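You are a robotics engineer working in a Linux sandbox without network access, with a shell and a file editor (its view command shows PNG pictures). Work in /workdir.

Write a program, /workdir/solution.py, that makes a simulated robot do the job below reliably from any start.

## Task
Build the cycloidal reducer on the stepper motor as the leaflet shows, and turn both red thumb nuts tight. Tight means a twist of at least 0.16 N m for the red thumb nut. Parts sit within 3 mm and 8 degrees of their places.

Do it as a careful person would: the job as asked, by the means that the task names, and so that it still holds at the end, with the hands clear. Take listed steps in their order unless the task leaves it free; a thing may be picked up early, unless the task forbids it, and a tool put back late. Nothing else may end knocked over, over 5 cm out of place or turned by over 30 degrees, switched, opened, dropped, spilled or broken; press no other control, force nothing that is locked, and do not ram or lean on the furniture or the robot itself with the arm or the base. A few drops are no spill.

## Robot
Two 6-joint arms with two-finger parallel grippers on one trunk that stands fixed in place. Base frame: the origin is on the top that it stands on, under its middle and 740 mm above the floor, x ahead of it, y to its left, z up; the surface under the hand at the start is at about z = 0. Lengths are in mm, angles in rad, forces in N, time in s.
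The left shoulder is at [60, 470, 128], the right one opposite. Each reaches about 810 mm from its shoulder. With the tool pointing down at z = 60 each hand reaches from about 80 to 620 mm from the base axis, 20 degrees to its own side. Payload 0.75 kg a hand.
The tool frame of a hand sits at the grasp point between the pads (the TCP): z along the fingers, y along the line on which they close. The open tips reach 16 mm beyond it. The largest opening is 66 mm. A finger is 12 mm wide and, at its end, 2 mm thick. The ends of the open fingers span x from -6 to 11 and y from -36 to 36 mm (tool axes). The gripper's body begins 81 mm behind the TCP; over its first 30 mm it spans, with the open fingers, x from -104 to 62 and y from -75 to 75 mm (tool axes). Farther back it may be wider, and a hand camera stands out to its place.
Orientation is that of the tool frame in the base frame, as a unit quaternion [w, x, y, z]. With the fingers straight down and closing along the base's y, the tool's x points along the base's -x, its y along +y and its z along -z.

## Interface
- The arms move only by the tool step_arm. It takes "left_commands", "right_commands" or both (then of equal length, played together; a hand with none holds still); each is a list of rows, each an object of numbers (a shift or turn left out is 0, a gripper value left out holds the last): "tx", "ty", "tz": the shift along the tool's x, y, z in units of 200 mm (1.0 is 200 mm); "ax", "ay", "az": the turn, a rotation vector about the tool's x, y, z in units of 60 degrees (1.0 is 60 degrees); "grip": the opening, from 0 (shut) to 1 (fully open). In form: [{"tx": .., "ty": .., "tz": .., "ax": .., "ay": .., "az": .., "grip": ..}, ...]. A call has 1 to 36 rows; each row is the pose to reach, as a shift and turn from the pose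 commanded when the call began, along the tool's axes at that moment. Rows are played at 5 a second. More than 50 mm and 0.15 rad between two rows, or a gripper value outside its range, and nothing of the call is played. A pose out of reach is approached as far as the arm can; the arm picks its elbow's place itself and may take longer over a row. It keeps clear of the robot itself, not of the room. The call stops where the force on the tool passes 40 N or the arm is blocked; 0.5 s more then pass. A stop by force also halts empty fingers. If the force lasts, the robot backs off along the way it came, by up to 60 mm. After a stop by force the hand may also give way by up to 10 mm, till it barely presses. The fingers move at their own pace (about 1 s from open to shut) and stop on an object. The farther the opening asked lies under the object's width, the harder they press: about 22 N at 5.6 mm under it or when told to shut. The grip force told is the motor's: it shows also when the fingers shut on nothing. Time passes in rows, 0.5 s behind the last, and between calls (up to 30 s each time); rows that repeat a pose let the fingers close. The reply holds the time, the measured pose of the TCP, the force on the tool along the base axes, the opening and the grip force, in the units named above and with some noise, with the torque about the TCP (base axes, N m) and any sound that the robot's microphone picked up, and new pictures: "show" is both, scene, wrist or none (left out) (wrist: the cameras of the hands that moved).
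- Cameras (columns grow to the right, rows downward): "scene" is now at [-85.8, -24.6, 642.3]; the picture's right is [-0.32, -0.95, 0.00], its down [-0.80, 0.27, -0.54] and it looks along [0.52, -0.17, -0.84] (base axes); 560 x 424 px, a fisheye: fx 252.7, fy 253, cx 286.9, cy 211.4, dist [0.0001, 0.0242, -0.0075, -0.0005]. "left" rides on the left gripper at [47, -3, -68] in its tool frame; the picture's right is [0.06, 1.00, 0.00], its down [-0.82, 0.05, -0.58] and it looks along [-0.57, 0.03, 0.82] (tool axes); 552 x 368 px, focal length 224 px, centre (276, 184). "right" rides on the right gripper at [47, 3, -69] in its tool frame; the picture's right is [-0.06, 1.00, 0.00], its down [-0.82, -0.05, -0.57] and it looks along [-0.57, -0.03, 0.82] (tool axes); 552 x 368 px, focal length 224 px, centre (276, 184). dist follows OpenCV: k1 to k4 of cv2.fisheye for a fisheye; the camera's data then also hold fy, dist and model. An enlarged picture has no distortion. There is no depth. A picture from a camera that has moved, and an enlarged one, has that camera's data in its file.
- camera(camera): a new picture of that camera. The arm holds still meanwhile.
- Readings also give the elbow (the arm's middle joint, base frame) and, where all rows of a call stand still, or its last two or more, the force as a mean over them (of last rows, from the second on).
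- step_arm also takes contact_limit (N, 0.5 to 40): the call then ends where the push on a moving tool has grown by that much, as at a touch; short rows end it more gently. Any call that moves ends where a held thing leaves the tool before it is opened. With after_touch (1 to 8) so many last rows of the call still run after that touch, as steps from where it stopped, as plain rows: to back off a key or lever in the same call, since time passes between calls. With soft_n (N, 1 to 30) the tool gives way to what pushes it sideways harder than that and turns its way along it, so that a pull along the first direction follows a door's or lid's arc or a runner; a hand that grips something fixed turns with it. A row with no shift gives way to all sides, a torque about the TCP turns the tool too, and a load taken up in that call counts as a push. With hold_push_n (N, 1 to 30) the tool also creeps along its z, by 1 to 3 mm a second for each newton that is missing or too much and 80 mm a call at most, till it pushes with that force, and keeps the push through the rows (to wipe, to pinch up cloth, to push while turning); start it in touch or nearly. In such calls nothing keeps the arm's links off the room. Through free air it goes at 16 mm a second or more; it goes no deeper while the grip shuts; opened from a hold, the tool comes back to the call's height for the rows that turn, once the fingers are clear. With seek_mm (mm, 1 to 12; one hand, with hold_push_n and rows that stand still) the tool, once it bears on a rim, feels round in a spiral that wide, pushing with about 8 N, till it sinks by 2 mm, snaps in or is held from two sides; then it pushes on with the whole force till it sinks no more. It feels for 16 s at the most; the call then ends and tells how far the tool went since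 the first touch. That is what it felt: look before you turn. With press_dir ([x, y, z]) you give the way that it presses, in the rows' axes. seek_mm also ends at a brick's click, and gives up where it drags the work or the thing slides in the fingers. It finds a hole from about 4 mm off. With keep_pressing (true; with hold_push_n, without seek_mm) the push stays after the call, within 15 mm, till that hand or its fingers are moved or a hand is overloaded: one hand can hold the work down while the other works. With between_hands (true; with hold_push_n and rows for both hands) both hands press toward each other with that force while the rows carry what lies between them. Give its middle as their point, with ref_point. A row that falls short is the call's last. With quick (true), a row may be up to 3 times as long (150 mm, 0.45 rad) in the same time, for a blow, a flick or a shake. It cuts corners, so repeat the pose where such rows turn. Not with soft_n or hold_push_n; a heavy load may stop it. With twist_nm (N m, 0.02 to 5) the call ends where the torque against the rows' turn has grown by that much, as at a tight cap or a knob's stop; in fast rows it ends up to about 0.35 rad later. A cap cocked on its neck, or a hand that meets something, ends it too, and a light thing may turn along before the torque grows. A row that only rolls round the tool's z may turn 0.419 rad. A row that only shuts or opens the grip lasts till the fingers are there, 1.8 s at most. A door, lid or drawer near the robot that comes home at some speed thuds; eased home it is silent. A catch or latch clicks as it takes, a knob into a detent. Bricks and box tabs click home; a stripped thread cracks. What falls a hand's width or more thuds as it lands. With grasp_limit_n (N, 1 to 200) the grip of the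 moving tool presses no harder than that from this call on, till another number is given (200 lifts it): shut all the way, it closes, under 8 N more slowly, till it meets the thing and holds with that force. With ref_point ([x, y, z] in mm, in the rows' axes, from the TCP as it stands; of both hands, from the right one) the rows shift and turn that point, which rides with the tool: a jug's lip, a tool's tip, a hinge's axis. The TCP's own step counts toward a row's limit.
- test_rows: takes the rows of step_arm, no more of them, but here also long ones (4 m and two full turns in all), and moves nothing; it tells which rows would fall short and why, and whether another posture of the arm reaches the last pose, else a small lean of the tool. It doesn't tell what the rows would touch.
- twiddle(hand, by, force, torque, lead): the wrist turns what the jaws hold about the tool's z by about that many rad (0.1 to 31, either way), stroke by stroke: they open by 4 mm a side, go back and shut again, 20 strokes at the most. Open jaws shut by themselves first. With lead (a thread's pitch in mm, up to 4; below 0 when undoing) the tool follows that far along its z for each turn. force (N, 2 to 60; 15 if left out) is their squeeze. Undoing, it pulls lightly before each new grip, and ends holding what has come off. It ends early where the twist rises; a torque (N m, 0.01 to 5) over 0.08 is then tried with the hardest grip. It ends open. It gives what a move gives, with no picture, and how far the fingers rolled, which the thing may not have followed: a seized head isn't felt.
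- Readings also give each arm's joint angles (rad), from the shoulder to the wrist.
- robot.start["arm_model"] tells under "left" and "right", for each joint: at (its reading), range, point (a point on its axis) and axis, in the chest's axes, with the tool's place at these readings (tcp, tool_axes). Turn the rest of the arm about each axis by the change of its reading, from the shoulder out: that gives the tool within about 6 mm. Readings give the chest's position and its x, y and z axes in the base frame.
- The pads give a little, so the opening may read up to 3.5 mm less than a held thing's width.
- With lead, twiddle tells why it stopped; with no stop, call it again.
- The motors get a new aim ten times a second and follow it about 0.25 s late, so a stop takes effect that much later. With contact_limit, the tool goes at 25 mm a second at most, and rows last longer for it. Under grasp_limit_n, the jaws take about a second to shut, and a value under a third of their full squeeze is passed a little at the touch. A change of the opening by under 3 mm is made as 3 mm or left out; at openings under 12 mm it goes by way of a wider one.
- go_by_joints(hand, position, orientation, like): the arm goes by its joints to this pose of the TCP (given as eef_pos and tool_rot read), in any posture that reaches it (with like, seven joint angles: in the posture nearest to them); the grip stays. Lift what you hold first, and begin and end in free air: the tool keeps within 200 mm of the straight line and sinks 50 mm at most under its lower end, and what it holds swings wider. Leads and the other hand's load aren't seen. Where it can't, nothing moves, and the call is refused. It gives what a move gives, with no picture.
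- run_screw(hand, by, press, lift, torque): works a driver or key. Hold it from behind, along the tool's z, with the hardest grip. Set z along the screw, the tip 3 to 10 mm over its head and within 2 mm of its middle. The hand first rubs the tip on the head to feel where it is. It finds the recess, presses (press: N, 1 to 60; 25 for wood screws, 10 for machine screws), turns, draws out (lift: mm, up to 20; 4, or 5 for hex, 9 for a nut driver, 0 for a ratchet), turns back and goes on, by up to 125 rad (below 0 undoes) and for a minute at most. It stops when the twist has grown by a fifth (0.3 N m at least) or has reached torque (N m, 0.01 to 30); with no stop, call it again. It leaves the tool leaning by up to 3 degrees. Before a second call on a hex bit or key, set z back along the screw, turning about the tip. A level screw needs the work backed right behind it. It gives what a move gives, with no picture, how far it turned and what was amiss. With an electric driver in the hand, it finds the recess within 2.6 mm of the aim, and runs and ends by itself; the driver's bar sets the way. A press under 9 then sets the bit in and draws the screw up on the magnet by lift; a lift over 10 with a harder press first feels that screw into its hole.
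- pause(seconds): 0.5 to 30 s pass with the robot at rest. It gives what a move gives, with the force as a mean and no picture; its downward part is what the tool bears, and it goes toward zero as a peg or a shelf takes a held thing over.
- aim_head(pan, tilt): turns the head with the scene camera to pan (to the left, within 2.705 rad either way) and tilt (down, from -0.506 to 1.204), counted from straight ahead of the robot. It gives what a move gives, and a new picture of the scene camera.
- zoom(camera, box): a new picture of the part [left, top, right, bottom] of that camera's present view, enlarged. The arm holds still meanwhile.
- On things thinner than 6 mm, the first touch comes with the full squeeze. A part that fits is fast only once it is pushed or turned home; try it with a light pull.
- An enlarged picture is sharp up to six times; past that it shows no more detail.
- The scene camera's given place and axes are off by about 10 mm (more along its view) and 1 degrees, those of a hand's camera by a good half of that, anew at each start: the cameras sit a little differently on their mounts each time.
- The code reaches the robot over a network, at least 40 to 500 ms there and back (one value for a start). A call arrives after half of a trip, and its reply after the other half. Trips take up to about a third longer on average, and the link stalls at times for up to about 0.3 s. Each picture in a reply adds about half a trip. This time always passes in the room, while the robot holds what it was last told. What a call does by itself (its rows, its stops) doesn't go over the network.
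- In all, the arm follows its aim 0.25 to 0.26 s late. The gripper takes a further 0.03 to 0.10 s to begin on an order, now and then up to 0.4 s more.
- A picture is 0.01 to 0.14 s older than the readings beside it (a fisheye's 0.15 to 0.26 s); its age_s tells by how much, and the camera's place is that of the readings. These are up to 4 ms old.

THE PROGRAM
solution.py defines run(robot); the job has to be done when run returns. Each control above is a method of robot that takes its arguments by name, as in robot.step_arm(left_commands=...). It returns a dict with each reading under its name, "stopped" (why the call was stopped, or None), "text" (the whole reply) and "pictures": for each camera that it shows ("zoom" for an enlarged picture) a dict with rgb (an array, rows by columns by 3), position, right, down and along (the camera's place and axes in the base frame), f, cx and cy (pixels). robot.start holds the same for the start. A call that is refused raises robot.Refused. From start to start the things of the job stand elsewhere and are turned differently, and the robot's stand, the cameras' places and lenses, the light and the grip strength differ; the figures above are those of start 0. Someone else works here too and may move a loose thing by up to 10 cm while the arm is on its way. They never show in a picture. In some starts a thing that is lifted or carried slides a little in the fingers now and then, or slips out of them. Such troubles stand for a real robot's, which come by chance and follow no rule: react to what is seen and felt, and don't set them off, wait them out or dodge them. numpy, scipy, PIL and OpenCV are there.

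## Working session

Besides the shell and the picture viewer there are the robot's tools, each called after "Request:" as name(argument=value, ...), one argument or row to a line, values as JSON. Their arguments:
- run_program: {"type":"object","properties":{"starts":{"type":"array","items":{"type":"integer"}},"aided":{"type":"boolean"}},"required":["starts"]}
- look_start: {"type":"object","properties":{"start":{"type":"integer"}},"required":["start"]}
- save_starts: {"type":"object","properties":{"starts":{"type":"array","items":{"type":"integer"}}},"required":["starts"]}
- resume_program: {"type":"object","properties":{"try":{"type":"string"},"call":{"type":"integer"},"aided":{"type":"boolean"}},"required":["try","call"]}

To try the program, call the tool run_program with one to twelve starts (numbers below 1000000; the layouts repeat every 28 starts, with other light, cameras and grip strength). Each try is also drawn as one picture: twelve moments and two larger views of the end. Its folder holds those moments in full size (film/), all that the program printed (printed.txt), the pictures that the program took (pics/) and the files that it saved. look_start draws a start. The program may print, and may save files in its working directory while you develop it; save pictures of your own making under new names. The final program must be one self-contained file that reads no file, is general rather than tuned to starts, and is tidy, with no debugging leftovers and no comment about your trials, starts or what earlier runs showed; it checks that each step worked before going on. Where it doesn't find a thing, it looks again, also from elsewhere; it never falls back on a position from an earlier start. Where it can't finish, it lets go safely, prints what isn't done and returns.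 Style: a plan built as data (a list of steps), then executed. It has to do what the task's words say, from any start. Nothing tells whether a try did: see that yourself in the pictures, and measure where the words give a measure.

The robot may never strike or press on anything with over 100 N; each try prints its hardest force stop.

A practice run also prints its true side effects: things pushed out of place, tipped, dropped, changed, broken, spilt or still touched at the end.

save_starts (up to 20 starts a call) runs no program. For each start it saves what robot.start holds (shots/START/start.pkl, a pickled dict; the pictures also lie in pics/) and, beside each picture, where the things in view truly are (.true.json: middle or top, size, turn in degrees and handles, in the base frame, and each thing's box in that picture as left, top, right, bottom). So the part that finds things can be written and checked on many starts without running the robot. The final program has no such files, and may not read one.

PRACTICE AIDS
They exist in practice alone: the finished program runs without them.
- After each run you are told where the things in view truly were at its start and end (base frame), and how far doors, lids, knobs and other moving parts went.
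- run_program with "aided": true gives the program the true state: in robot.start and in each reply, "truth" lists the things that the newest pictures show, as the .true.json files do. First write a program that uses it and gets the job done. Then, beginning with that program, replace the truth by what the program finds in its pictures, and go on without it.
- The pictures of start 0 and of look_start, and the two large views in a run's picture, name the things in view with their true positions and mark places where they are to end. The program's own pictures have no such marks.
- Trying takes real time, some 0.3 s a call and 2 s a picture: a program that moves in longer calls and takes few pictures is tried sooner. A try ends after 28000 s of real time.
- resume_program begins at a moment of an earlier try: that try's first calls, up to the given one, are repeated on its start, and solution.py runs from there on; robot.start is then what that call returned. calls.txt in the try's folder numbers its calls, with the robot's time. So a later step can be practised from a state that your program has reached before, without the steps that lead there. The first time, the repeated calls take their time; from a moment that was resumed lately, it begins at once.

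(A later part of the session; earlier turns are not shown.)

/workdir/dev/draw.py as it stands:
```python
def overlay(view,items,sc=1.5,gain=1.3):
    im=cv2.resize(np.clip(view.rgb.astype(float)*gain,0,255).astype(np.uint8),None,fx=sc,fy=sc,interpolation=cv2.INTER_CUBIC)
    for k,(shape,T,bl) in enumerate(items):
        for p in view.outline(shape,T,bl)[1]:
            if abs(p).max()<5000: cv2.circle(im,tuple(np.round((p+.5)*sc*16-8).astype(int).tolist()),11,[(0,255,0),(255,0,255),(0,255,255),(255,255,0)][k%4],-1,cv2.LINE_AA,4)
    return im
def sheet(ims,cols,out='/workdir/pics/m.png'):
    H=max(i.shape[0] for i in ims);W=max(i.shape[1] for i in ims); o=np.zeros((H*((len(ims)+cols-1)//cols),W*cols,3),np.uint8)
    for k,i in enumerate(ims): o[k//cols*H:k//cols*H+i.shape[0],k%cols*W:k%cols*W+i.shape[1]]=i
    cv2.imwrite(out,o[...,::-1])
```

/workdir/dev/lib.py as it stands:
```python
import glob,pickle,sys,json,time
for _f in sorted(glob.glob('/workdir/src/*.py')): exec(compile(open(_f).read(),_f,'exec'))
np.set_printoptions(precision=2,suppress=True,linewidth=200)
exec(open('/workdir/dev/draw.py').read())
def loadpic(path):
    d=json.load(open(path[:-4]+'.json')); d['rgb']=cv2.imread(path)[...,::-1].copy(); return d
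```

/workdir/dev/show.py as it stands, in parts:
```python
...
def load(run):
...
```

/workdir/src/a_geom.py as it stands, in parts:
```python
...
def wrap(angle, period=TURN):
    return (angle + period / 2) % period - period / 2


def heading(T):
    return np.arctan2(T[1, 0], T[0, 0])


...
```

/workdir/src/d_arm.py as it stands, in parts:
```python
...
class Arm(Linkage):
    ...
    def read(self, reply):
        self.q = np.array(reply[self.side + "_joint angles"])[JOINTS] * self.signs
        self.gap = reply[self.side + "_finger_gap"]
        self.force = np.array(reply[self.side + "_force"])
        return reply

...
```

View /workdir/pics/m.png

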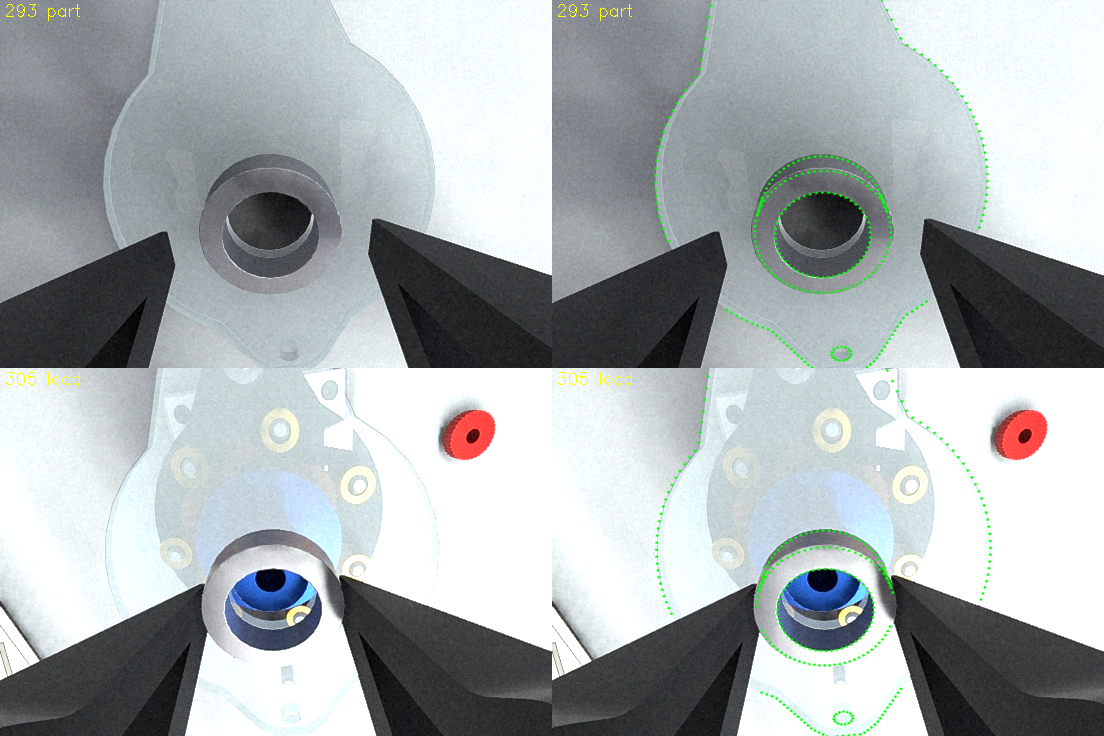

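```bash
cd /workdir; cat > dev/t20.py <<'E'
exec(open('/workdir/dev/lib.py').read())
F,LOG=pickle.load(open(glob.glob('/workdir/runs/%03d_*/log.pkl'%int(sys.argv[1]))[0],'rb'))
only=sys.argv[2:] ; last=None; line=''
for n,(name,kw,r) in enumerate(LOG):
    if name!='step_arm': continue
    s='left' if 'left_commands' in kw else 'right'
    if r[s+'_grasp_force']<8: 
        if line: print(line); line=''
        continue
    w,x,y,z=r[s+'_tool_rot']; yaw=np.degrees(heading(Rotation.from_quat([x,y,z,w]).as_matrix())); p=np.array(r[s+'_eef_pos'])
    t=min(r['truth'],key=lambda t:np.linalg.norm(t['centre']-p)-(25 if t['name']in('cover','output flange') and p[2]>t['centre'][2] and abs(r[s+'_finger_gap']-{'c':37,'o':22.5}[t['name'][0]])<1.2 else 0))
    if only and t['name'][:3] not in only: continue
    if not line: line='%d %s %s:'%(n,s[0],t['name'][:3])
    line+=' %.0f/%.1f'%(wrap(t['yaw']-yaw,360),r[s+'_finger_gap'])
print(line)
E
python3 dev/t20.py 16
```

```text
37 l rol: 180/11.9 180/11.9 179/11.9 179/11.9 180/11.9 179/11.9
60 l rol: -29/11.6 -29/11.6 -29/11.6 -29/11.6 -30/11.6 -30/11.6 -29/11.6
84 l rol: -109/11.3 -109/11.3 -109/11.3 -110/11.3 -110/11.3 -109/11.3 -109/11.3
109 r rol: 119/11.6 118/11.6 120/11.6 119/11.6 119/11.6 119/11.6 117/11.3 117/11.3
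136 l rol: -60/11.3 -60/11.3 -61/11.3 -62/11.3 -61/11.3 -62/11.3 -62/11.3
161 l rol: 59/11.6 60/11.6 59/11.6 59/11.6 59/11.6 59/11.6
188 r rol: 25/11.3 25/11.3 25/11.3 25/11.3 25/11.3 25/11.3 25/11.3
213 l lob: -94/24.9 -94/24.9 -94/24.9 -94/24.9 -94/24.9 -94/24.9 -94/24.9 -94/24.9 -94/24.9 -94/24.9
245 r out: 92/23.2 93/23.2 93/23.2 92/23.2 92/23.2 92/23.2
269 l out: 106/22.6 107/22.3 107/22.3 107/22.3 108/22.3 113/21.8 114/21.8 114/21.8
295 r cov: -176/37.1 -176/37.1 -176/37.1 -176/37.1 -175/37.1 -175/37.1 -175/37.1 -175/37.1 -175/37.1 -175/37.1 -175/37.4 -175/37.4 -175/37.4
```

```bash
cd /workdir && ls && wc -l src/*.py dev/*.py && cat build.py
```

```text
build.py
dev
mont.py
pics
runs
shots
showtruth.py
solution.py
src
start0
    93 src/a_geom.py
   171 src/b_shapes.py
   167 src/c_vision.py
   201 src/d_arm.py
   139 src/e_bench.py
   272 src/f_hand.py
   192 src/g_job.py
    10 dev/draw.py
    89 dev/fitlib.py
    48 dev/head.py
    21 dev/kin.py
     6 dev/lib.py
    22 dev/m1.py
    26 dev/m2.py
    31 dev/m3.py
    45 dev/m4.py
     6 dev/resume.py
    18 dev/show.py
    10 dev/t1.py
     6 dev/t10.py
    27 dev/t11.py
    27 dev/t12.py
    39 dev/t12b.py
    16 dev/t13.py
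     6 dev/t14.py
    19 dev/t15.py
    16 dev/t16.py
    12 dev/t17.py
    18 dev/t18.py
    33 dev/t19.py
    21 dev/t2.py
    15 dev/t20.py
    17 dev/t3.py
    16 dev/t4.py
    18 dev/t5.py
    24 dev/t6.py
    20 dev/t7.py
     7 dev/t8.py
    43 dev/t9.py
    26 dev/x0.py
    25 dev/x1.py
    19 dev/x2.py
    37 dev/x3.py
    23 dev/x4.py
    13 dev/x5.py
    15 dev/x6.py
  2125 total
import glob,sys
t=''.join(open(f).read() for f in sorted(glob.glob('src/*.py')))
for f in sys.argv[1:]: t+=open(f).read()
open('solution.py','w').write(t.rstrip('\n')+'\n')
compile(t,'solution.py','exec')
```

```bash
cd /workdir && cat src/a_geom.py src/b_shapes.py
```

```text
"""Builds the cycloidal reducer on the stepper motor and turns both thumb nuts tight.

The head camera finds the parts.  Everything fine is measured by fitting the parts' edges in the
picture of the working hand, because the arms' own readings are off by millimetres and degrees.
Poses are 4x4 matrices; lengths are in mm, angles in rad.
"""
import cv2
import numpy as np
from scipy.spatial import ConvexHull
from scipy.spatial.transform import Rotation

TURN = 2 * np.pi
UP = np.array([0.0, 0.0, 1.0])


class Trouble(Exception):
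    """An attempt did not work; another one may."""


# ---------------------------------------------------------------- poses

def rot(vector):
    return cv2.Rodrigues(np.asarray(vector, float))[0]


def rotvec(matrix):
    return Rotation.from_matrix(matrix[:3, :3]).as_rotvec()


def pose(place=(0, 0, 0), turn=(0, 0, 0)):
    """A pose from a place and a rotation matrix or vector."""
    out = np.eye(4)
    out[:3, :3] = turn if np.ndim(turn) == 2 else rot(turn)
    out[:3, 3] = place
    return out


def vector(T):
    return np.r_[T[:3, 3], rotvec(T)]


def spin(angle):
    return pose(turn=(0, 0, angle))


def inv(T):
    return pose(-T[:3, :3].T @ T[:3, 3], T[:3, :3].T)


def carry(T, points):
    return np.asarray(points, float) @ T[:3, :3].T + T[:3, 3]


def unit(v):
    return v / (np.linalg.norm(v, axis=-1, keepdims=True) + 1e-12)


def wrap(angle, period=TURN):
    return (angle + period / 2) % period - period / 2


def heading(T):
    return np.arctan2(T[1, 0], T[0, 0])


def swing(a, b):
    """The shortest rotation that takes direction a to direction b."""
    axis = np.cross(a, b)
    return rot(unit(axis) * np.arctan2(np.linalg.norm(axis), np.dot(a, b)))


def slant(T):
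    return np.arccos(np.clip(T[2, 2], -1, 1))


def ring(radius, count):
    angles = np.arange(count) * TURN / count
    return radius * np.c_[np.cos(angles), np.sin(angles)]


def grid(*axes):
    return np.stack(np.meshgrid(*axes, indexing="ij"), -1).reshape(-1, len(axes)).astype(float)


def span(half, step):
    count = int(round(half / step))
    return np.arange(-count, count + 1) * step


def downward(place, yaw):
    """The tool pose with the fingers straight down and the hand camera looking towards yaw."""
    return pose(place, rot((0, 0, yaw)) @ np.diag([-1.0, 1.0, -1.0]))


# ---------------------------------------------------------------- shapes

class Shape:
    """A part made of upright pieces.

    rods: (x, y, foot z, top z, foot radius, top radius); rims: (x, y, z, radius) circles that show;
    slabs: (outline, foot z, top z); lines: (from, to) marks.  pitch is the spacing of edge points.
    """

    def __init__(self, rods=(), rims=(), slabs=(), lines=(), pitch=1.5, clear=False, outline_only=False):
        self.rods, self.slabs, self.pitch = list(rods), list(slabs), pitch
        self.clear, self.outline_only = clear, outline_only
        self.fixed = []
        for x, y, z, radius in rims:
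            arc = ring(radius, max(10, int(TURN * radius / pitch)))
            self.fixed.append((np.c_[arc + (x, y), np.full(len(arc), z)],
                               np.c_[-arc[:, 1], arc[:, 0], np.zeros(len(arc))]))
        for a, b in np.asarray(lines, float):
            points = np.linspace(a, b, int(np.linalg.norm(b - a) / pitch) + 3)[1:-1]
            self.fixed.append((points, np.tile(b - a, (len(points), 1))))
        self.stencils = []
        for outline, _, _ in self.slabs:
            stencil = np.zeros((800, 800), np.uint8)
            cv2.fillPoly(stencil, [np.round(outline * 5 + 400).astype(np.int32)], 1)
            self.stencils.append((cv2.distanceTransform(1 - stencil, cv2.DIST_L2, 3)
                                  - cv2.distanceTransform(stencil, cv2.DIST_L2, 3)) / 5)

    def edges(self, eye):
        """Points and directions of the edges that an eye at this place sees."""
        pieces = list(self.fixed)
        for x, y, z0, z1, r0, r1 in self.rods:
            towards = eye[:2] - (x, y)
            taper = (r1 - r0) / (z1 - z0)
            cosine = (r0 + taper * (eye[2] - z0)) / (np.hypot(*towards) + 1e-9)
            count = int((z1 - z0) / self.pitch)
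            if abs(cosine) < 0.9 and count > 1:
                part = (np.arange(count) + 0.5) / count
                for side in (1, -1):
                    angle = np.arctan2(towards[1], towards[0]) + side * np.arccos(cosine)
                    out = np.array([np.cos(angle), np.sin(angle)])
                    pieces.append((np.c_[(x, y) + (r0 + (r1 - r0) * part)[:, None] * out, z0 + (z1 - z0) * part],
                                   np.tile([*(taper * out), 1], (count, 1))))
        for outline, z0, z1 in self.slabs:
            along = np.roll(outline, -1, 0) - outline
            middle = outline + along / 2
            near = ((eye[:2] - middle) * np.c_[along[:, 1], -along[:, 0]]).sum(1) > 0
            for z, keep in ((z0, near), (z1, ~near | (not self.outline_only))):
                pieces.append((np.c_[middle[keep], np.full(keep.sum(), z)], np.c_[along[keep], np.zeros(keep.sum())]))
        points, directions = (np.vstack(column) for column in zip(*pieces))
        seen = ~self.hides(points, eye, -0.08)
        return points[seen], unit(directions[seen])

    def hides(self, points, eye, margin):
        """Which of the points this shape, grown by margin, hides from the eye."""
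        ray = eye - points
        hidden = np.zeros(len(points), bool)
        for x, y, z0, z1, r0, r1 in self.rods:
            enter = np.maximum((z0 - margin - points[:, 2]) / ray[:, 2], 0)
            leave = (z1 + margin - points[:, 2]) / ray[:, 2]
            off = points[:, :2] - (x, y)
            t = np.clip(-(off * ray[:, :2]).sum(1) / ((ray[:, :2] ** 2).sum(1) + 1e-9), enter, np.maximum(enter, leave))
            radius = np.interp(points[:, 2] + t * ray[:, 2], (z0, z1), (r0, r1))
            hidden |= (leave > enter) & (np.linalg.norm(off + t[:, None] * ray[:, :2], axis=1) < radius + margin)
        for (_, z0, z1), stencil in zip(self.slabs, self.stencils):
            for z in () if self.clear else (z0 + 0.1, (z0 + z1) / 2, z1 - 0.1):
                t = (z - points[:, 2]) / ray[:, 2]
                cell = np.clip(np.round((points[:, :2] + t[:, None] * ray[:, :2]) * 5 + 400), 0, 799).astype(int)
                hidden |= (t > 0) & (stencil[cell[:, 1], cell[:, 0]] < (margin if margin > 0 else -0.3))
        return hidden


class Hull:
    """A convex body."""

    def __init__(self, corners):
        self.planes = ConvexHull(corners).equations

    def hides(self, points, eye, margin):
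        depth = points @ self.planes[:, :3].T + self.planes[:, 3] - margin
        rate = (eye - points) @ self.planes[:, :3].T + 1e-9
        t = -depth / rate
        return np.where(rate < 0, t, 0).max(1).clip(0) < np.where(rate > 0, t, 1).min(1).clip(None, 1)


def eared_outline(radius):
    """The outline of the motor's plate and of the cover: a circle with two ears on the y axis."""
    angles = np.linspace(0, 1.04, 25)
    quarter = [radius * np.c_[np.cos(angles), np.sin(angles)]]
    for corner, count in (((12.77, 61.04), 11), ((6.9, 66.81), 4), ((0, 66.81), 3)):
        quarter.append(np.linspace(quarter[-1][-1], corner, count + 1)[1:])
    quarter = np.vstack(quarter)
    half = np.vstack([quarter[:-1], quarter[:0:-1] * (-1, 1)])
    return np.vstack([half, -half])


def lobed_outline():
    """The disc's cycloid, with a lobe on the x axis."""
    t = np.arange(144) * TURN / 144
    path = PIN_CIRCLE * np.exp(1j * t) + CAM_OFFSET * np.exp(7j * t)
    normal = PIN_CIRCLE * np.exp(1j * t) + 7 * CAM_OFFSET * np.exp(7j * t)
    edge = path - 7.0 * normal / abs(normal)
    return np.c_[edge.real, edge.imag]


# The motor's frame has its origin on the shaft, in the plate's top face, and its x axis through pin 0.
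PLATE_HEIGHT = 60.0
PIN_CIRCLE, CAM_OFFSET = 38.0, 3.0
PINS = ring(PIN_CIRCLE, 7)
POSTS = np.array([[0.0, 56.0], [0.0, -56.0]])
HOLES = ring(21.0, 6)
PIN_TOP, CAM_TOP, SHAFT_TOP, POST_TOP, STUD_TOP = 17.9, 19.0, 33.9, 25.9, 37.9

MOTOR = Shape(
    rods=[rod for x, y in PINS for rod in ((x, y, 0, 16.2, 3, 3), (x, y, 16.2, PIN_TOP, 3, 2.06))]
    + [rod for x, y in POSTS for rod in ((x, y, 0, POST_TOP, 6, 6), (x, y, POST_TOP, 36, 2.92, 2.92),
                                         (x, y, 36, STUD_TOP, 2.92, 1.94))]
    + [(CAM_OFFSET, 0, 0, 17.55, 8, 8), (CAM_OFFSET, 0, 17.55, CAM_TOP, 8, 7.27),
       (0, 0, CAM_TOP, 32, 4, 4), (0, 0, 32, SHAFT_TOP, 4, 3.05)],
    rims=[rim for x, y in PINS for rim in ((x, y, 0, 3), (x, y, PIN_TOP, 2.06))]
    + [rim for x, y in POSTS for rim in ((x, y, 0, 6), (x, y, POST_TOP, 6), (x, y, STUD_TOP, 1.94))]
    + [(CAM_OFFSET, 0, 0, 8), (CAM_OFFSET, 0, CAM_TOP, 7.27), (0, 0, SHAFT_TOP, 3.05)],
    slabs=[(eared_outline(48.74), -5.58, -0.65)], outline_only=True)
ROLLER = Shape(rods=[(0, 0, 0.3, 15.7, 6.45, 6.45)], rims=[(0, 0, 0.3, 6.45), (0, 0, 15.7, 6.45), (0, 0, 15.7, 3.6)], pitch=0.5)
NUT = Shape(rods=[(0, 0, 0, 4, 8.3, 8.3), (0, 0, 4, 13, 10.75, 10.75)],
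            rims=[(0, 0, 0, 8.3), (0, 0, 4, 10.75), (0, 0, 13, 10.75), (0, 0, 13, 3.3)], pitch=0.6)
DISC = Shape(rods=[(0, 0, 9.8, 20, 13, 13)], slabs=[(lobed_outline(), 0, 9.8)],
             rims=[(0, 0, 20, 13), (0, 0, 20, 8.64)] + [(x, y, 9.8, 6.93) for x, y in HOLES])
FLANGE = Shape(rods=[(0, 0, 17, 22, 27, 27), (0, 0, 22, 47, 12, 12)] + [(x, y, 0, 17, 3, 3) for x, y in HOLES],
               rims=[(0, 0, 17, 27), (0, 0, 22, 27), (0, 0, 22, 12), (0, 0, 47, 12), (0, 0, 47, 4.73)]
               + [(x, y, 0, 3) for x, y in HOLES], pitch=1.0)
COVER = Shape(rods=[(0, 0, 4, 16, 18, 18)], slabs=[(eared_outline(47), 0, 4)], clear=True,
              rims=[(0, 0, 4, 18), (0, 0, 16, 18), (0, 0, 16, 12.6)] + [(x, y, 4, 3.7) for x, y in POSTS])

# The leaflet's frame has its origin in the middle of its lower edge; z runs up the sheet, which leans back.
SHEET_LEAN, SHEET_HALF, SHEET_TOP = 0.5, 210.0, 300.0
SHEET = Shape(lines=[((0, -SHEET_HALF, z), (0, SHEET_HALF, z)) for z in (0, 10, 141)]
              + [((0, y, 10), (0, y, 271)) for y in (-SHEET_HALF, -200, -100, 0, 100, 200, SHEET_HALF)], pitch=6)

# The tool's frame has its z axis along the fingers; their tips are TIP_REACH beyond its origin.
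TIP_REACH, TIP_MIDDLE = 16.0, 3.3


def fingertips(gap):
    """The edges of the fingertips that stand out in the hand's picture, in the tool's frame."""
    outer, near, far = np.array([[4.81, 2.64, 0], [4.81, -0.1, 0], [-4.81, -0.1, 0]]) + (TIP_MIDDLE, gap / 2, TIP_REACH)
    lines = np.array([(outer, outer + (6.15, 13.14, -30)), (near, far), (far, far + (-10.59, 3.03, -30))])
    return Shape(lines=np.vstack([lines, lines * (1, -1, 1)]), pitch=1.0)


def finger_corners(gap, heights):
    """Points round one finger at these heights above its tip."""
    h, along, across = grid(heights, np.linspace(0, 1, 5), (0, 1)).T
    back = np.interp(h, (0, 70, 86), (-4.8, -31, -31))
    front = np.interp(h, (0, 48, 60, 86), (4.8, 14.7, 25, 25))
    inner, outer = np.interp(h, (0, 30, 86), (0, 3, 3)), np.interp(h, (0, 48, 86), (2.6, 23.6, 24.5))
    return np.c_[TIP_MIDDLE + back + (front - back) * along, gap / 2 + inner + (outer - inner) * across, TIP_REACH - h]


def finger_hulls(gap):
    pieces = [finger_corners(gap, heights) for heights in ((0, 30, 48), (48, 60, 70, 76))]
    return [Hull(corners * (1, side, 1)) for corners in pieces for side in (1, -1)]


def hand_points(gap):
    """Points on the fingers, their rail, the cameras and the wrist."""
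    finger = finger_corners(gap, np.r_[0:40:4, 40:86:9])
    boxes = [grid(np.linspace(*xs, nx), np.linspace(-y, y, ny), TIP_REACH - np.array(heights))
             for xs, nx, y, ny, heights in (((-36, 35), 6, 79, 12, (84, 122)), ((35, 68), 3, 14, 3, (80, 112)),
                                            ((-116, -36), 7, 26, 4, (105, 158)), ((-42, 42), 3, 42, 3, (170, 235)))]
    return np.vstack([finger, finger * (1, -1, 1), *boxes])
```

```bash
cd /workdir && cat src/c_vision.py
```

```text
# ---------------------------------------------------------------- pictures

class View:
    """One picture with its camera."""

    def __init__(self, picture):
        self.picture = picture
        self.rgb = np.asarray(picture["rgb"])
        axes = np.c_[picture["right"], picture["down"], picture["along"]]
        self.given = self.pose = pose(picture["position"], Rotation.from_matrix(axes).as_matrix())
        self.f = picture["f"]
        self.centre = np.array([picture["cx"], picture["cy"]]) - 0.5
        self.size = np.array(self.rgb.shape[1::-1])
        self.tone = self.rgb.astype(np.float32)
        self.fields, self.colours = {}, None

    def project(self, points):
        """Pixels of points in the camera's frame."""
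        flat = points[..., :2] / np.maximum(points[..., 2:], 1e-3)
        if self.picture.get("model") == "fisheye":
            radius = np.linalg.norm(flat, axis=-1, keepdims=True) + 1e-9
            angle = np.arctan(radius)
            flat = flat / radius * angle * np.polyval([*self.picture["dist"][::-1], 1], angle ** 2)
        return flat * self.f + self.centre

    def rays(self, pixels):
        flat = (np.asarray(pixels, float) - self.centre) / self.f
        return np.concatenate([flat, np.ones_like(flat[..., :1])], -1)

    def shows(self, pixels, border=3):
        return ((pixels > border) & (pixels < self.size - 1 - border)).all(-1)

    def box(self, points, aspect=1.0):
        """A box, at most sixfold enlarged, round these points of the world."""
        pixels = self.project(carry(inv(self.pose), points)) + 0.5
        half = max(np.ptp(pixels[:, 0]) / aspect, np.ptp(pixels[:, 1]), self.size[1] / 6) / 2 * np.array([aspect, 1])
        middle = (pixels.min(0) + pixels.max(0)) / 2
        return np.round(np.r_[np.maximum(middle - half, 0), np.minimum(middle + half, self.size)]).astype(int).tolist()

    def patches(self, hues, least_colour=0.42):
        """The pixels of each strongly coloured patch whose hue, in degrees, lies in this range."""
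        if self.colours is None:
            smooth = cv2.GaussianBlur(self.tone, (0, 0), 1.0)
            light = smooth.sum(2)
            self.colours = cv2.split(cv2.cvtColor(smooth / np.median(smooth[light >= np.median(light)], 0), cv2.COLOR_RGB2HSV))
        hue, colour, value = self.colours
        mask = ((hue - hues[0]) % 360 < hues[1] - hues[0]) & (colour > least_colour) & (value > 0.15)
        count, labels = cv2.connectedComponents(cv2.morphologyEx(mask.astype(np.uint8), cv2.MORPH_OPEN, np.ones((2, 2))))
        return [np.argwhere(labels == label)[:, ::-1] - 0.5 for label in range(1, count)]

    def ground(self, pixels, height=0.0):
        """Where the lines of sight through these pixels reach this height."""
        rays = self.rays(pixels) @ self.pose[:3, :3].T
        return self.pose[:3, 3] + rays * (height - self.pose[2, 3]) / np.minimum(rays[..., 2:], -1e-3)

    def field(self, blur):
        """How clearly an edge runs through each pixel, with its doubled angle, as two channels."""
        if blur not in self.fields:
            smooth = cv2.GaussianBlur(self.tone, (0, 0), 1.0)
            gx, gy = cv2.Sobel(smooth, -1, 1, 0) / 8, cv2.Sobel(smooth, -1, 0, 1) / 8
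            xx, yy, xy = (gx * gx).sum(2), (gy * gy).sum(2), (gx * gy).sum(2)
            field = np.dstack([xx - yy, 2 * xy]) / (xx + yy + 6 * np.median(xx + yy) + 0.5)[..., None]
            self.fields[blur] = cv2.GaussianBlur(field, (0, 0), blur)
        return self.fields[blur]

    def outline(self, shape, T, blockers=()):
        """The shape's edge points in sight at pose T, with their pixels and their normals in the picture."""
        points, directions = shape.edges(inv(T)[:3, 3])
        seen = np.ones(len(points), bool)
        for body, B, margin in blockers:
            seen &= ~body.hides(carry(inv(B) @ T, points), inv(B)[:3, 3], margin)
        points, directions = points[seen], directions[seen]
        pixels = self.project(carry(T, points))
        along = unit(self.project(carry(T, points + 0.01 * directions)) - pixels)
        return points, pixels, np.c_[along[:, 1], -along[:, 0]]

    def scan(self, shape, T, shifts, blockers=(), blur=1.5, most=260):
        """How well the picture's edges match the shape at T after each of these shifts."""
        points, _, normals = self.outline(shape, T, blockers)
        every = max(1, len(points) // most)
        points, normals = carry(T, points[::every]), normals[::every]
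        doubled = np.c_[normals[:, 0] ** 2 - normals[:, 1] ** 2, 2 * normals[:, 0] * normals[:, 1]].astype(np.float32)
        scores = np.zeros(len(shifts))
        for first in range(0, len(shifts) if len(points) else 0, 4000):
            pixels = self.project(points + shifts[first:first + 4000, None]).astype(np.float32)
            found = cv2.remap(self.field(blur), pixels, None, cv2.INTER_LINEAR)
            scores[first:first + 4000] = (found * doubled).sum(2).mean(1)
        return scores

    def nearest_edges(self, pixels, normals, reach):
        """For each pixel, how far along its normal an edge lies, and how clear that edge is (0 to 1)."""
        steps = np.arange(-reach - 1, reach + 1.01, 0.5)
        line = pixels[:, None] + steps[:, None] * normals[:, None]
        across = np.c_[-normals[:, 1], normals[:, 0]][:, None]
        profile = np.mean([cv2.remap(self.tone, (line + k * across).astype(np.float32), None, cv2.INTER_LINEAR,
                                     borderMode=cv2.BORDER_REPLICATE) for k in (-1.5, -0.5, 0.5, 1.5)], 0)
        slope, steps = np.linalg.norm(profile[:, 4:] - profile[:, :-4], axis=2), steps[2:-2]
        peak = np.zeros(slope.shape, bool)
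        peak[:, 1:-1] = (slope[:, 1:-1] >= slope[:, 2:]) & (slope[:, 1:-1] > slope[:, :-2])
        merit = peak * slope ** 0.7 * np.exp(-0.5 * (steps / (0.6 * reach)) ** 2)
        best, row = np.clip(merit.argmax(1), 1, len(steps) - 2), np.arange(len(pixels))
        before, at, after = slope[row, best - 1], slope[row, best], slope[row, best + 1]
        offset = steps[best] + 0.25 * np.clip((before - after) / np.minimum(before - 2 * at + after, -1e-6), -2, 2)
        return offset, np.clip((at - 4) / 14, 0, 1) * peak[row, best]

    def fit(self, shape, T, blockers=(), spread=(5, 5, 5, 0.1, 0.1, 0.1), reaches=(7, 5, 3.5, 2.5, 2, 2), prior=None):
        """Moves the shape from pose T onto the picture's edges.

        spread tells how far the pose may be from the prior one, along and about the shape's own axes.
        """
        prior = T if prior is None else prior
        stiffness = np.diag(1 / np.square(spread))
        for reach in reaches:
            points, pixels, normals = self.outline(shape, T, blockers)
            inside = self.shows(pixels)
            if inside.sum() < 12:
                return Fit(T, 0.0, 0, np.diag(np.square(spread)))
            points, pixels, normals = points[inside], pixels[inside], normals[inside]
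            offset, clarity = self.nearest_edges(pixels, normals, reach)
            goal = pixels + offset[:, None] * normals
            for _ in range(3):
                seen = carry(T, points)
                miss = ((self.project(seen) - goal) * normals).sum(1)
                pull = np.c_[normals, -(normals * seen[:, :2]).sum(1) / seen[:, 2]] * (self.f / seen[:, 2:]) @ T[:3, :3]
                jacobian = np.c_[pull, np.cross(points, pull)]
                weight = clarity / (1 + (miss / (reach / 4)) ** 2) ** 2 / (reach / 3) ** 2
                away = inv(prior) @ T
                information = jacobian.T @ (jacobian * weight[:, None]) + stiffness
                step = -np.linalg.solve(information, jacobian.T @ (weight * miss)
                                        + stiffness @ np.r_[away[:3, 3], rotvec(away)])
                T = T @ pose(step[:3], step[3:])
        hits = (np.minimum(clarity * 3, 1) * (abs(miss) < 0.9)).sum()
        return Fit(T, hits / len(points), hits, np.linalg.inv(information))

    def search(self, shape, T, blockers=(), far=(8, 8, 8), turns=(0,), spread=(5, 5, 5, 0.1, 0.1, 0.1), tries=3):
        """The best fit within far of pose T (along the shape's own axes), also turned about its axis."""
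        step = max(2.5 * T[2, 3] / self.f, max(far) / 16)
        blur = round(max(1.5, 0.6 * step * self.f / T[2, 3]), 0)
        sight = unit(T[:3, 3])
        axes = swing(UP, sight)
        reach = np.linalg.norm(axes.T @ T[:3, :3] * far, axis=1)
        shifts = grid(span(reach[0], step), span(reach[1], step), span(reach[2], 2.5 * step)) @ axes.T
        shifts = shifts[(np.square(shifts @ T[:3, :3] / (np.array(far) + step)).sum(1)) <= 1]
        starts = []
        for turn in turns:
            scores = self.scan(shape, T @ spin(turn), shifts, blockers, blur)
            for _ in range(tries):
                best = scores.argmax()
                starts.append((scores[best], pose(shifts[best]) @ T @ spin(turn)))
                scores[np.linalg.norm(shifts - shifts[best], axis=1) < 3.5 * step] = -1
        starts.sort(key=lambda start: -start[0])
        fits = [self.fit(shape, S, blockers, spread) for _, S in starts[:tries]]
        return max(fits, key=lambda fit: fit.hits * fit.share)


class Fit:
    """A pose in the camera's frame, the share and number of edge points that agree, and its covariance."""

    def __init__(self, T, share, hits, covariance):
        self.T, self.share, self.hits, self.covariance = T, share, hits, covariance

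    def doubt(self, point=(0, 0, 0)):
        """How unsure the sideways place of this point of the shape is."""
        jacobian = np.c_[np.eye(3), np.cross(np.eye(3), point).T][:2]
        return np.sqrt(np.trace(jacobian @ self.covariance @ jacobian.T))
```

```bash
cd /workdir && cat src/d_arm.py
```

```text
# ---------------------------------------------------------------- arms

JOINTS = [0, 1, 3, 4, 5, 6]
JOINT_AXES = np.eye(3)[[2, 1, 1, 2, 1, 2]]
STICKY = np.array([True, True, True, False, False, True])       # joints that rest while their command does
FULL_GAP = 66.0
LEAST_BEND = 0.25       # of the elbow
ROOM_BEHIND = 45.0      # how far the upper arm may swing out sideways behind its shoulder


class Linkage:
    """The geometry of one arm, and what its pictures have told about its errors.

    The errors are the shoulder's shift (3), the joints' offsets (6), their sag (3), and the
    camera's shift (3) and turn (3) on its mount.
    """

    def __init__(self, start, side):
        model = start["arm_model"][side]
        shoulder, elbow, wrist = np.array(model["point"])[[1, 3, 5]]
        self.shoulder = shoulder + start["chest position"]
        self.limits = np.array(model["range"])[JOINTS] + (0.08, -0.08)
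        self.upper, self.fore, self.hand = np.linalg.norm([elbow - shoulder, wrist - elbow, model["tcp"] - wrist], axis=1)
        self.signs = np.where(JOINT_AXES[:, 2], np.sign(model["axis"][0][2]), 1)
        q = np.array(model["at"])[JOINTS] * self.signs
        upper = rot(-q[1] * JOINT_AXES[1]) @ rot(-q[0] * UP) @ (elbow - shoulder)
        self.crank = np.arctan2(upper[0], upper[2])
        self.links = np.array([0 * UP, upper * (1, 0, 1), self.fore * UP, 0 * UP, self.hand * UP, 0 * UP])
        self.given_mount = inv(self.nominal(q)) @ View(start["pictures"][side]).pose
        self.errors = np.zeros(18)
        self.doubt = np.diag(np.square([12, 12, 2] + [0.035] * 6 + [0.008] * 3 + [8] * 3 + [0.012] * 3))

    def nominal(self, q):
        """The tool's pose as the robot reckons it."""
        place, axes = self.shoulder, np.eye(3)
        for angle, axis, link in zip(q, JOINT_AXES, self.links):
            axes = axes @ rot(angle * axis)
            place = place + axes @ link
        return pose(place, axes)

    def loads(self, q):
        """In proportion to the weight that the shoulder, the elbow and the wrist bear."""
        upper, fore, hand = np.sin([q[1] + self.crank, q[1] + q[2], q[1] + q[2] + q[4]])
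        return np.array([upper + 0.6 * fore + 0.2 * hand, fore + 0.35 * hand, hand])

    def deflection(self, q, errors):
        deflection = errors[3:9].copy()
        deflection[[1, 2, 4]] += errors[9:12] * self.loads(q)
        return deflection

    def tool(self, q, errors=None):
        """Where the tool truly is at these joint readings."""
        errors = self.errors if errors is None else errors
        return pose(errors[:3]) @ self.nominal(q + self.deflection(q, errors))

    def mount(self, errors=None):
        """The camera's pose in the tool's frame."""
        errors = self.errors if errors is None else errors
        return pose(errors[12:15]) @ self.given_mount @ pose(turn=errors[15:18])

    def posture(self, T):
        """The joint readings for tool pose T, and how far the reach keeps the tool from it."""
        wrist = T[:3, 3] - self.hand * T[:3, 2] - self.shoulder - self.errors[:3]
        bearing, radius, height = np.arctan2(wrist[1], wrist[0]), np.hypot(*wrist[:2]), wrist[2]
        back = self.crank - np.arcsin(min(0.6, ROOM_BEHIND / self.upper / (abs(np.sin(bearing)) + 1e-6)))
        nearest = self.upper * np.sin(back) + np.sqrt(max(self.fore ** 2 - (height - self.upper * np.cos(back)) ** 2, 0))
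        longest = abs(self.upper + self.fore * np.exp(1j * LEAST_BEND))
        reached = np.clip(radius, nearest, np.sqrt(max(longest ** 2 - height ** 2, 0)))
        bend = np.arccos(np.clip((reached ** 2 + height ** 2 - self.upper ** 2 - self.fore ** 2)
                                 / (2 * self.upper * self.fore), -1, 1))
        lean = np.arctan2(reached, height) - np.angle(self.upper + self.fore * np.exp(1j * bend))
        rest = (rot(bearing * UP) @ rot((lean + bend) * JOINT_AXES[1])).T @ T[:3, :3]
        q = np.array([bearing, lean - self.crank, bend + self.crank, np.arctan2(rest[1, 2], rest[0, 2]),
                      np.arccos(np.clip(rest[2, 2], -1, 1)), np.arctan2(rest[2, 1], -rest[2, 0])])
        q -= self.deflection(q - self.deflection(q, self.errors), self.errors)
        within = np.clip(q, *self.limits.T)
        return within, abs(radius - reached) + self.hand * abs(within - q).max()

    def learn(self, miss, noise):
        """A Kalman step that shrinks miss(errors).  Returns the miss that is left, or None if it is absurd."""
        errors = self.errors
        for _ in range(2):
            now = miss(errors)
            jacobian = np.array([miss(errors + 1e-4 * nudge) - now for nudge in np.eye(18)]).T / 1e-4
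            surprise = now + jacobian @ (self.errors - errors)
            weight = np.linalg.inv(jacobian @ self.doubt @ jacobian.T + noise)
            gain = self.doubt @ jacobian.T @ weight
            errors = self.errors - gain @ surprise
        if surprise @ weight @ surprise > 60:
            return None
        self.errors, self.doubt = errors, self.doubt - gain @ jacobian @ self.doubt
        return miss(errors)


class Arm(Linkage):
    """One arm, steered joint by joint.

    A joint stays put until its command leads it far enough to overcome friction and gravity.  These
    leads, one for each sense, are added to the commands and refined by every free move.
    """

    def __init__(self, robot, side):
        super().__init__(robot.start, side)
        self.robot, self.side = robot, side
        self.read(robot.start)
        self.aim, self.in_step = self.q.copy(), False
        self.opening = FULL_GAP
        self.leads = np.array([[-4.5, -28, -16, -1, -1, -5], [4.5, -6, -1, 1, 1, 5]]) * 1e-3

    def read(self, reply):
        self.q = np.array(reply[self.side + "_joint angles"])[JOINTS] * self.signs
        self.gap = reply[self.side + "_finger_gap"]
        self.force = np.array(reply[self.side + "_force"])
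        return reply

    def here(self):
        return self.tool(self.q)

    def eye(self):
        return self.here() @ self.mount()

    def jump(self, q):
        """Goes to q in one go through free air; after that the commanded pose is known exactly."""
        T = self.nominal(q)
        x, y, z, w = Rotation.from_matrix(T[:3, :3]).as_quat().tolist()
        self.read(self.robot.go_by_joints(hand=self.side, position=T[:3, 3].tolist(), orientation=[w, x, y, z],
                                          like=np.insert(q * self.signs, 2, 0).tolist()))
        self.aim, self.in_step = q.copy(), True

    def play(self, aims, **options):
        """Commands these joint angles, one set a row."""
        rows, start = [], inv(self.nominal(self.aim))
        for aim in aims:
            step = start @ self.nominal(aim)
            values = [*step[:3, 3] / 200, *rotvec(step) / (np.pi / 3), self.opening / FULL_GAP]
            rows.append(dict(zip(("tx", "ty", "tz", "ax", "ay", "az", "grip"), map(float, values))))
        reply = self.read(self.robot.step_arm(**{self.side + "_commands": rows}, **options))
        self.aim = np.array(aims[-1])
        if reply["stopped"]:
            self.lose_step()
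        return reply

    def lose_step(self):
        """After a move that the robot steered itself, the commanded pose is only roughly known."""
        self.aim, self.in_step = self.q.copy(), False

    def grip(self, opening, **options):
        self.opening = float(np.clip(opening, 0, FULL_GAP))
        self.play([self.aim] * 2, **options)

    def follow(self, corners, pace=30.0, learn=True, **options):
        """Drives the joints straight from corner to corner, by at most pace mm a row."""
        path = [self.q]
        for corner in corners:
            probes = [self.nominal(q) for q in np.linspace(path[-1], corner, 5)]
            steps = [inv(a) @ b for a, b in zip(probes, probes[1:])]
            count = max(max(np.linalg.norm(step[:3, 3]) / pace, np.linalg.norm(rotvec(step)) / 0.1) for step in steps)
            path += list(np.linspace(path[-1], corner, int(4 * count) + 2)[1:])
        path = np.array(path)
        aims, senses = [self.aim], np.zeros(6)
        for before, q in zip(path, path[1:]):
            senses = np.where(abs(q - before) > 1e-4, np.sign(q - before), senses) * (np.ptp(path, axis=0) > 0.0011)
            aims.append(np.where((senses == 0) & STICKY, aims[-1], q + self.lead(q, senses)))
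        aims = aims[1:] + aims[-1:] * (2 if len(aims) > 5 else 1)
        for first in range(0, len(aims), 24):
            if self.play(aims[first:first + 24], **options)["stopped"]:
                raise Trouble("the %s arm was stopped on its way" % self.side)
        if learn:
            short = np.clip(path[-1] - self.q, -0.012, 0.012)
            stuck = abs(self.q - path[0]) < 0.0025
            for row, sense in enumerate((-1, 1)):
                self.leads[row] += short * np.where(STICKY, (senses == sense) * np.where(stuck, 0.7, 0.35), 0.15)

    def lead(self, q, senses):
        """How far the commands have to lead the joints; lifting the shoulder takes more at long reach."""
        leads = self.leads.copy()
        leads[0, 1] *= 0.14 + 0.86 * self.loads(q)[0]
        return leads.mean(0) + senses * (leads[1] - leads[0]) / 2

    def glide(self, T, pace=12.0, **options):
        """Moves the tool along a straight line to pose T."""
        start = self.here()
        step = inv(start) @ T
        parts = np.linspace(0, 1, int(np.linalg.norm(step[:3, 3]) / 12) + 2)[1:]
        self.follow([self.posture(start @ pose(step[:3, 3] * part, rotvec(step) * part))[0] for part in parts],
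                    pace, **options)

    def plunge(self, point, target, depth):
        """Sends a point of the tool's frame through the target and on by depth, as exactly as the arm can.

        The wrist aims it, and the shoulder alone lowers it; the stickier joints stay as they are.
        """
        q, used = self.q.copy(), [1, 3, 4]
        for _ in range(2):
            now = carry(self.tool(q), point)
            jacobian = np.array([carry(self.tool(q + 1e-4 * np.eye(6)[joint]), point) - now for joint in used]).T / 1e-4
            q[used] += np.linalg.solve(jacobian, target - now)
        aimed = np.r_[q[0], self.q[1], q[2:]]
        q[1] -= depth / jacobian[2, 0]
        self.follow([aimed, q], pace=6.0, learn=False)
```

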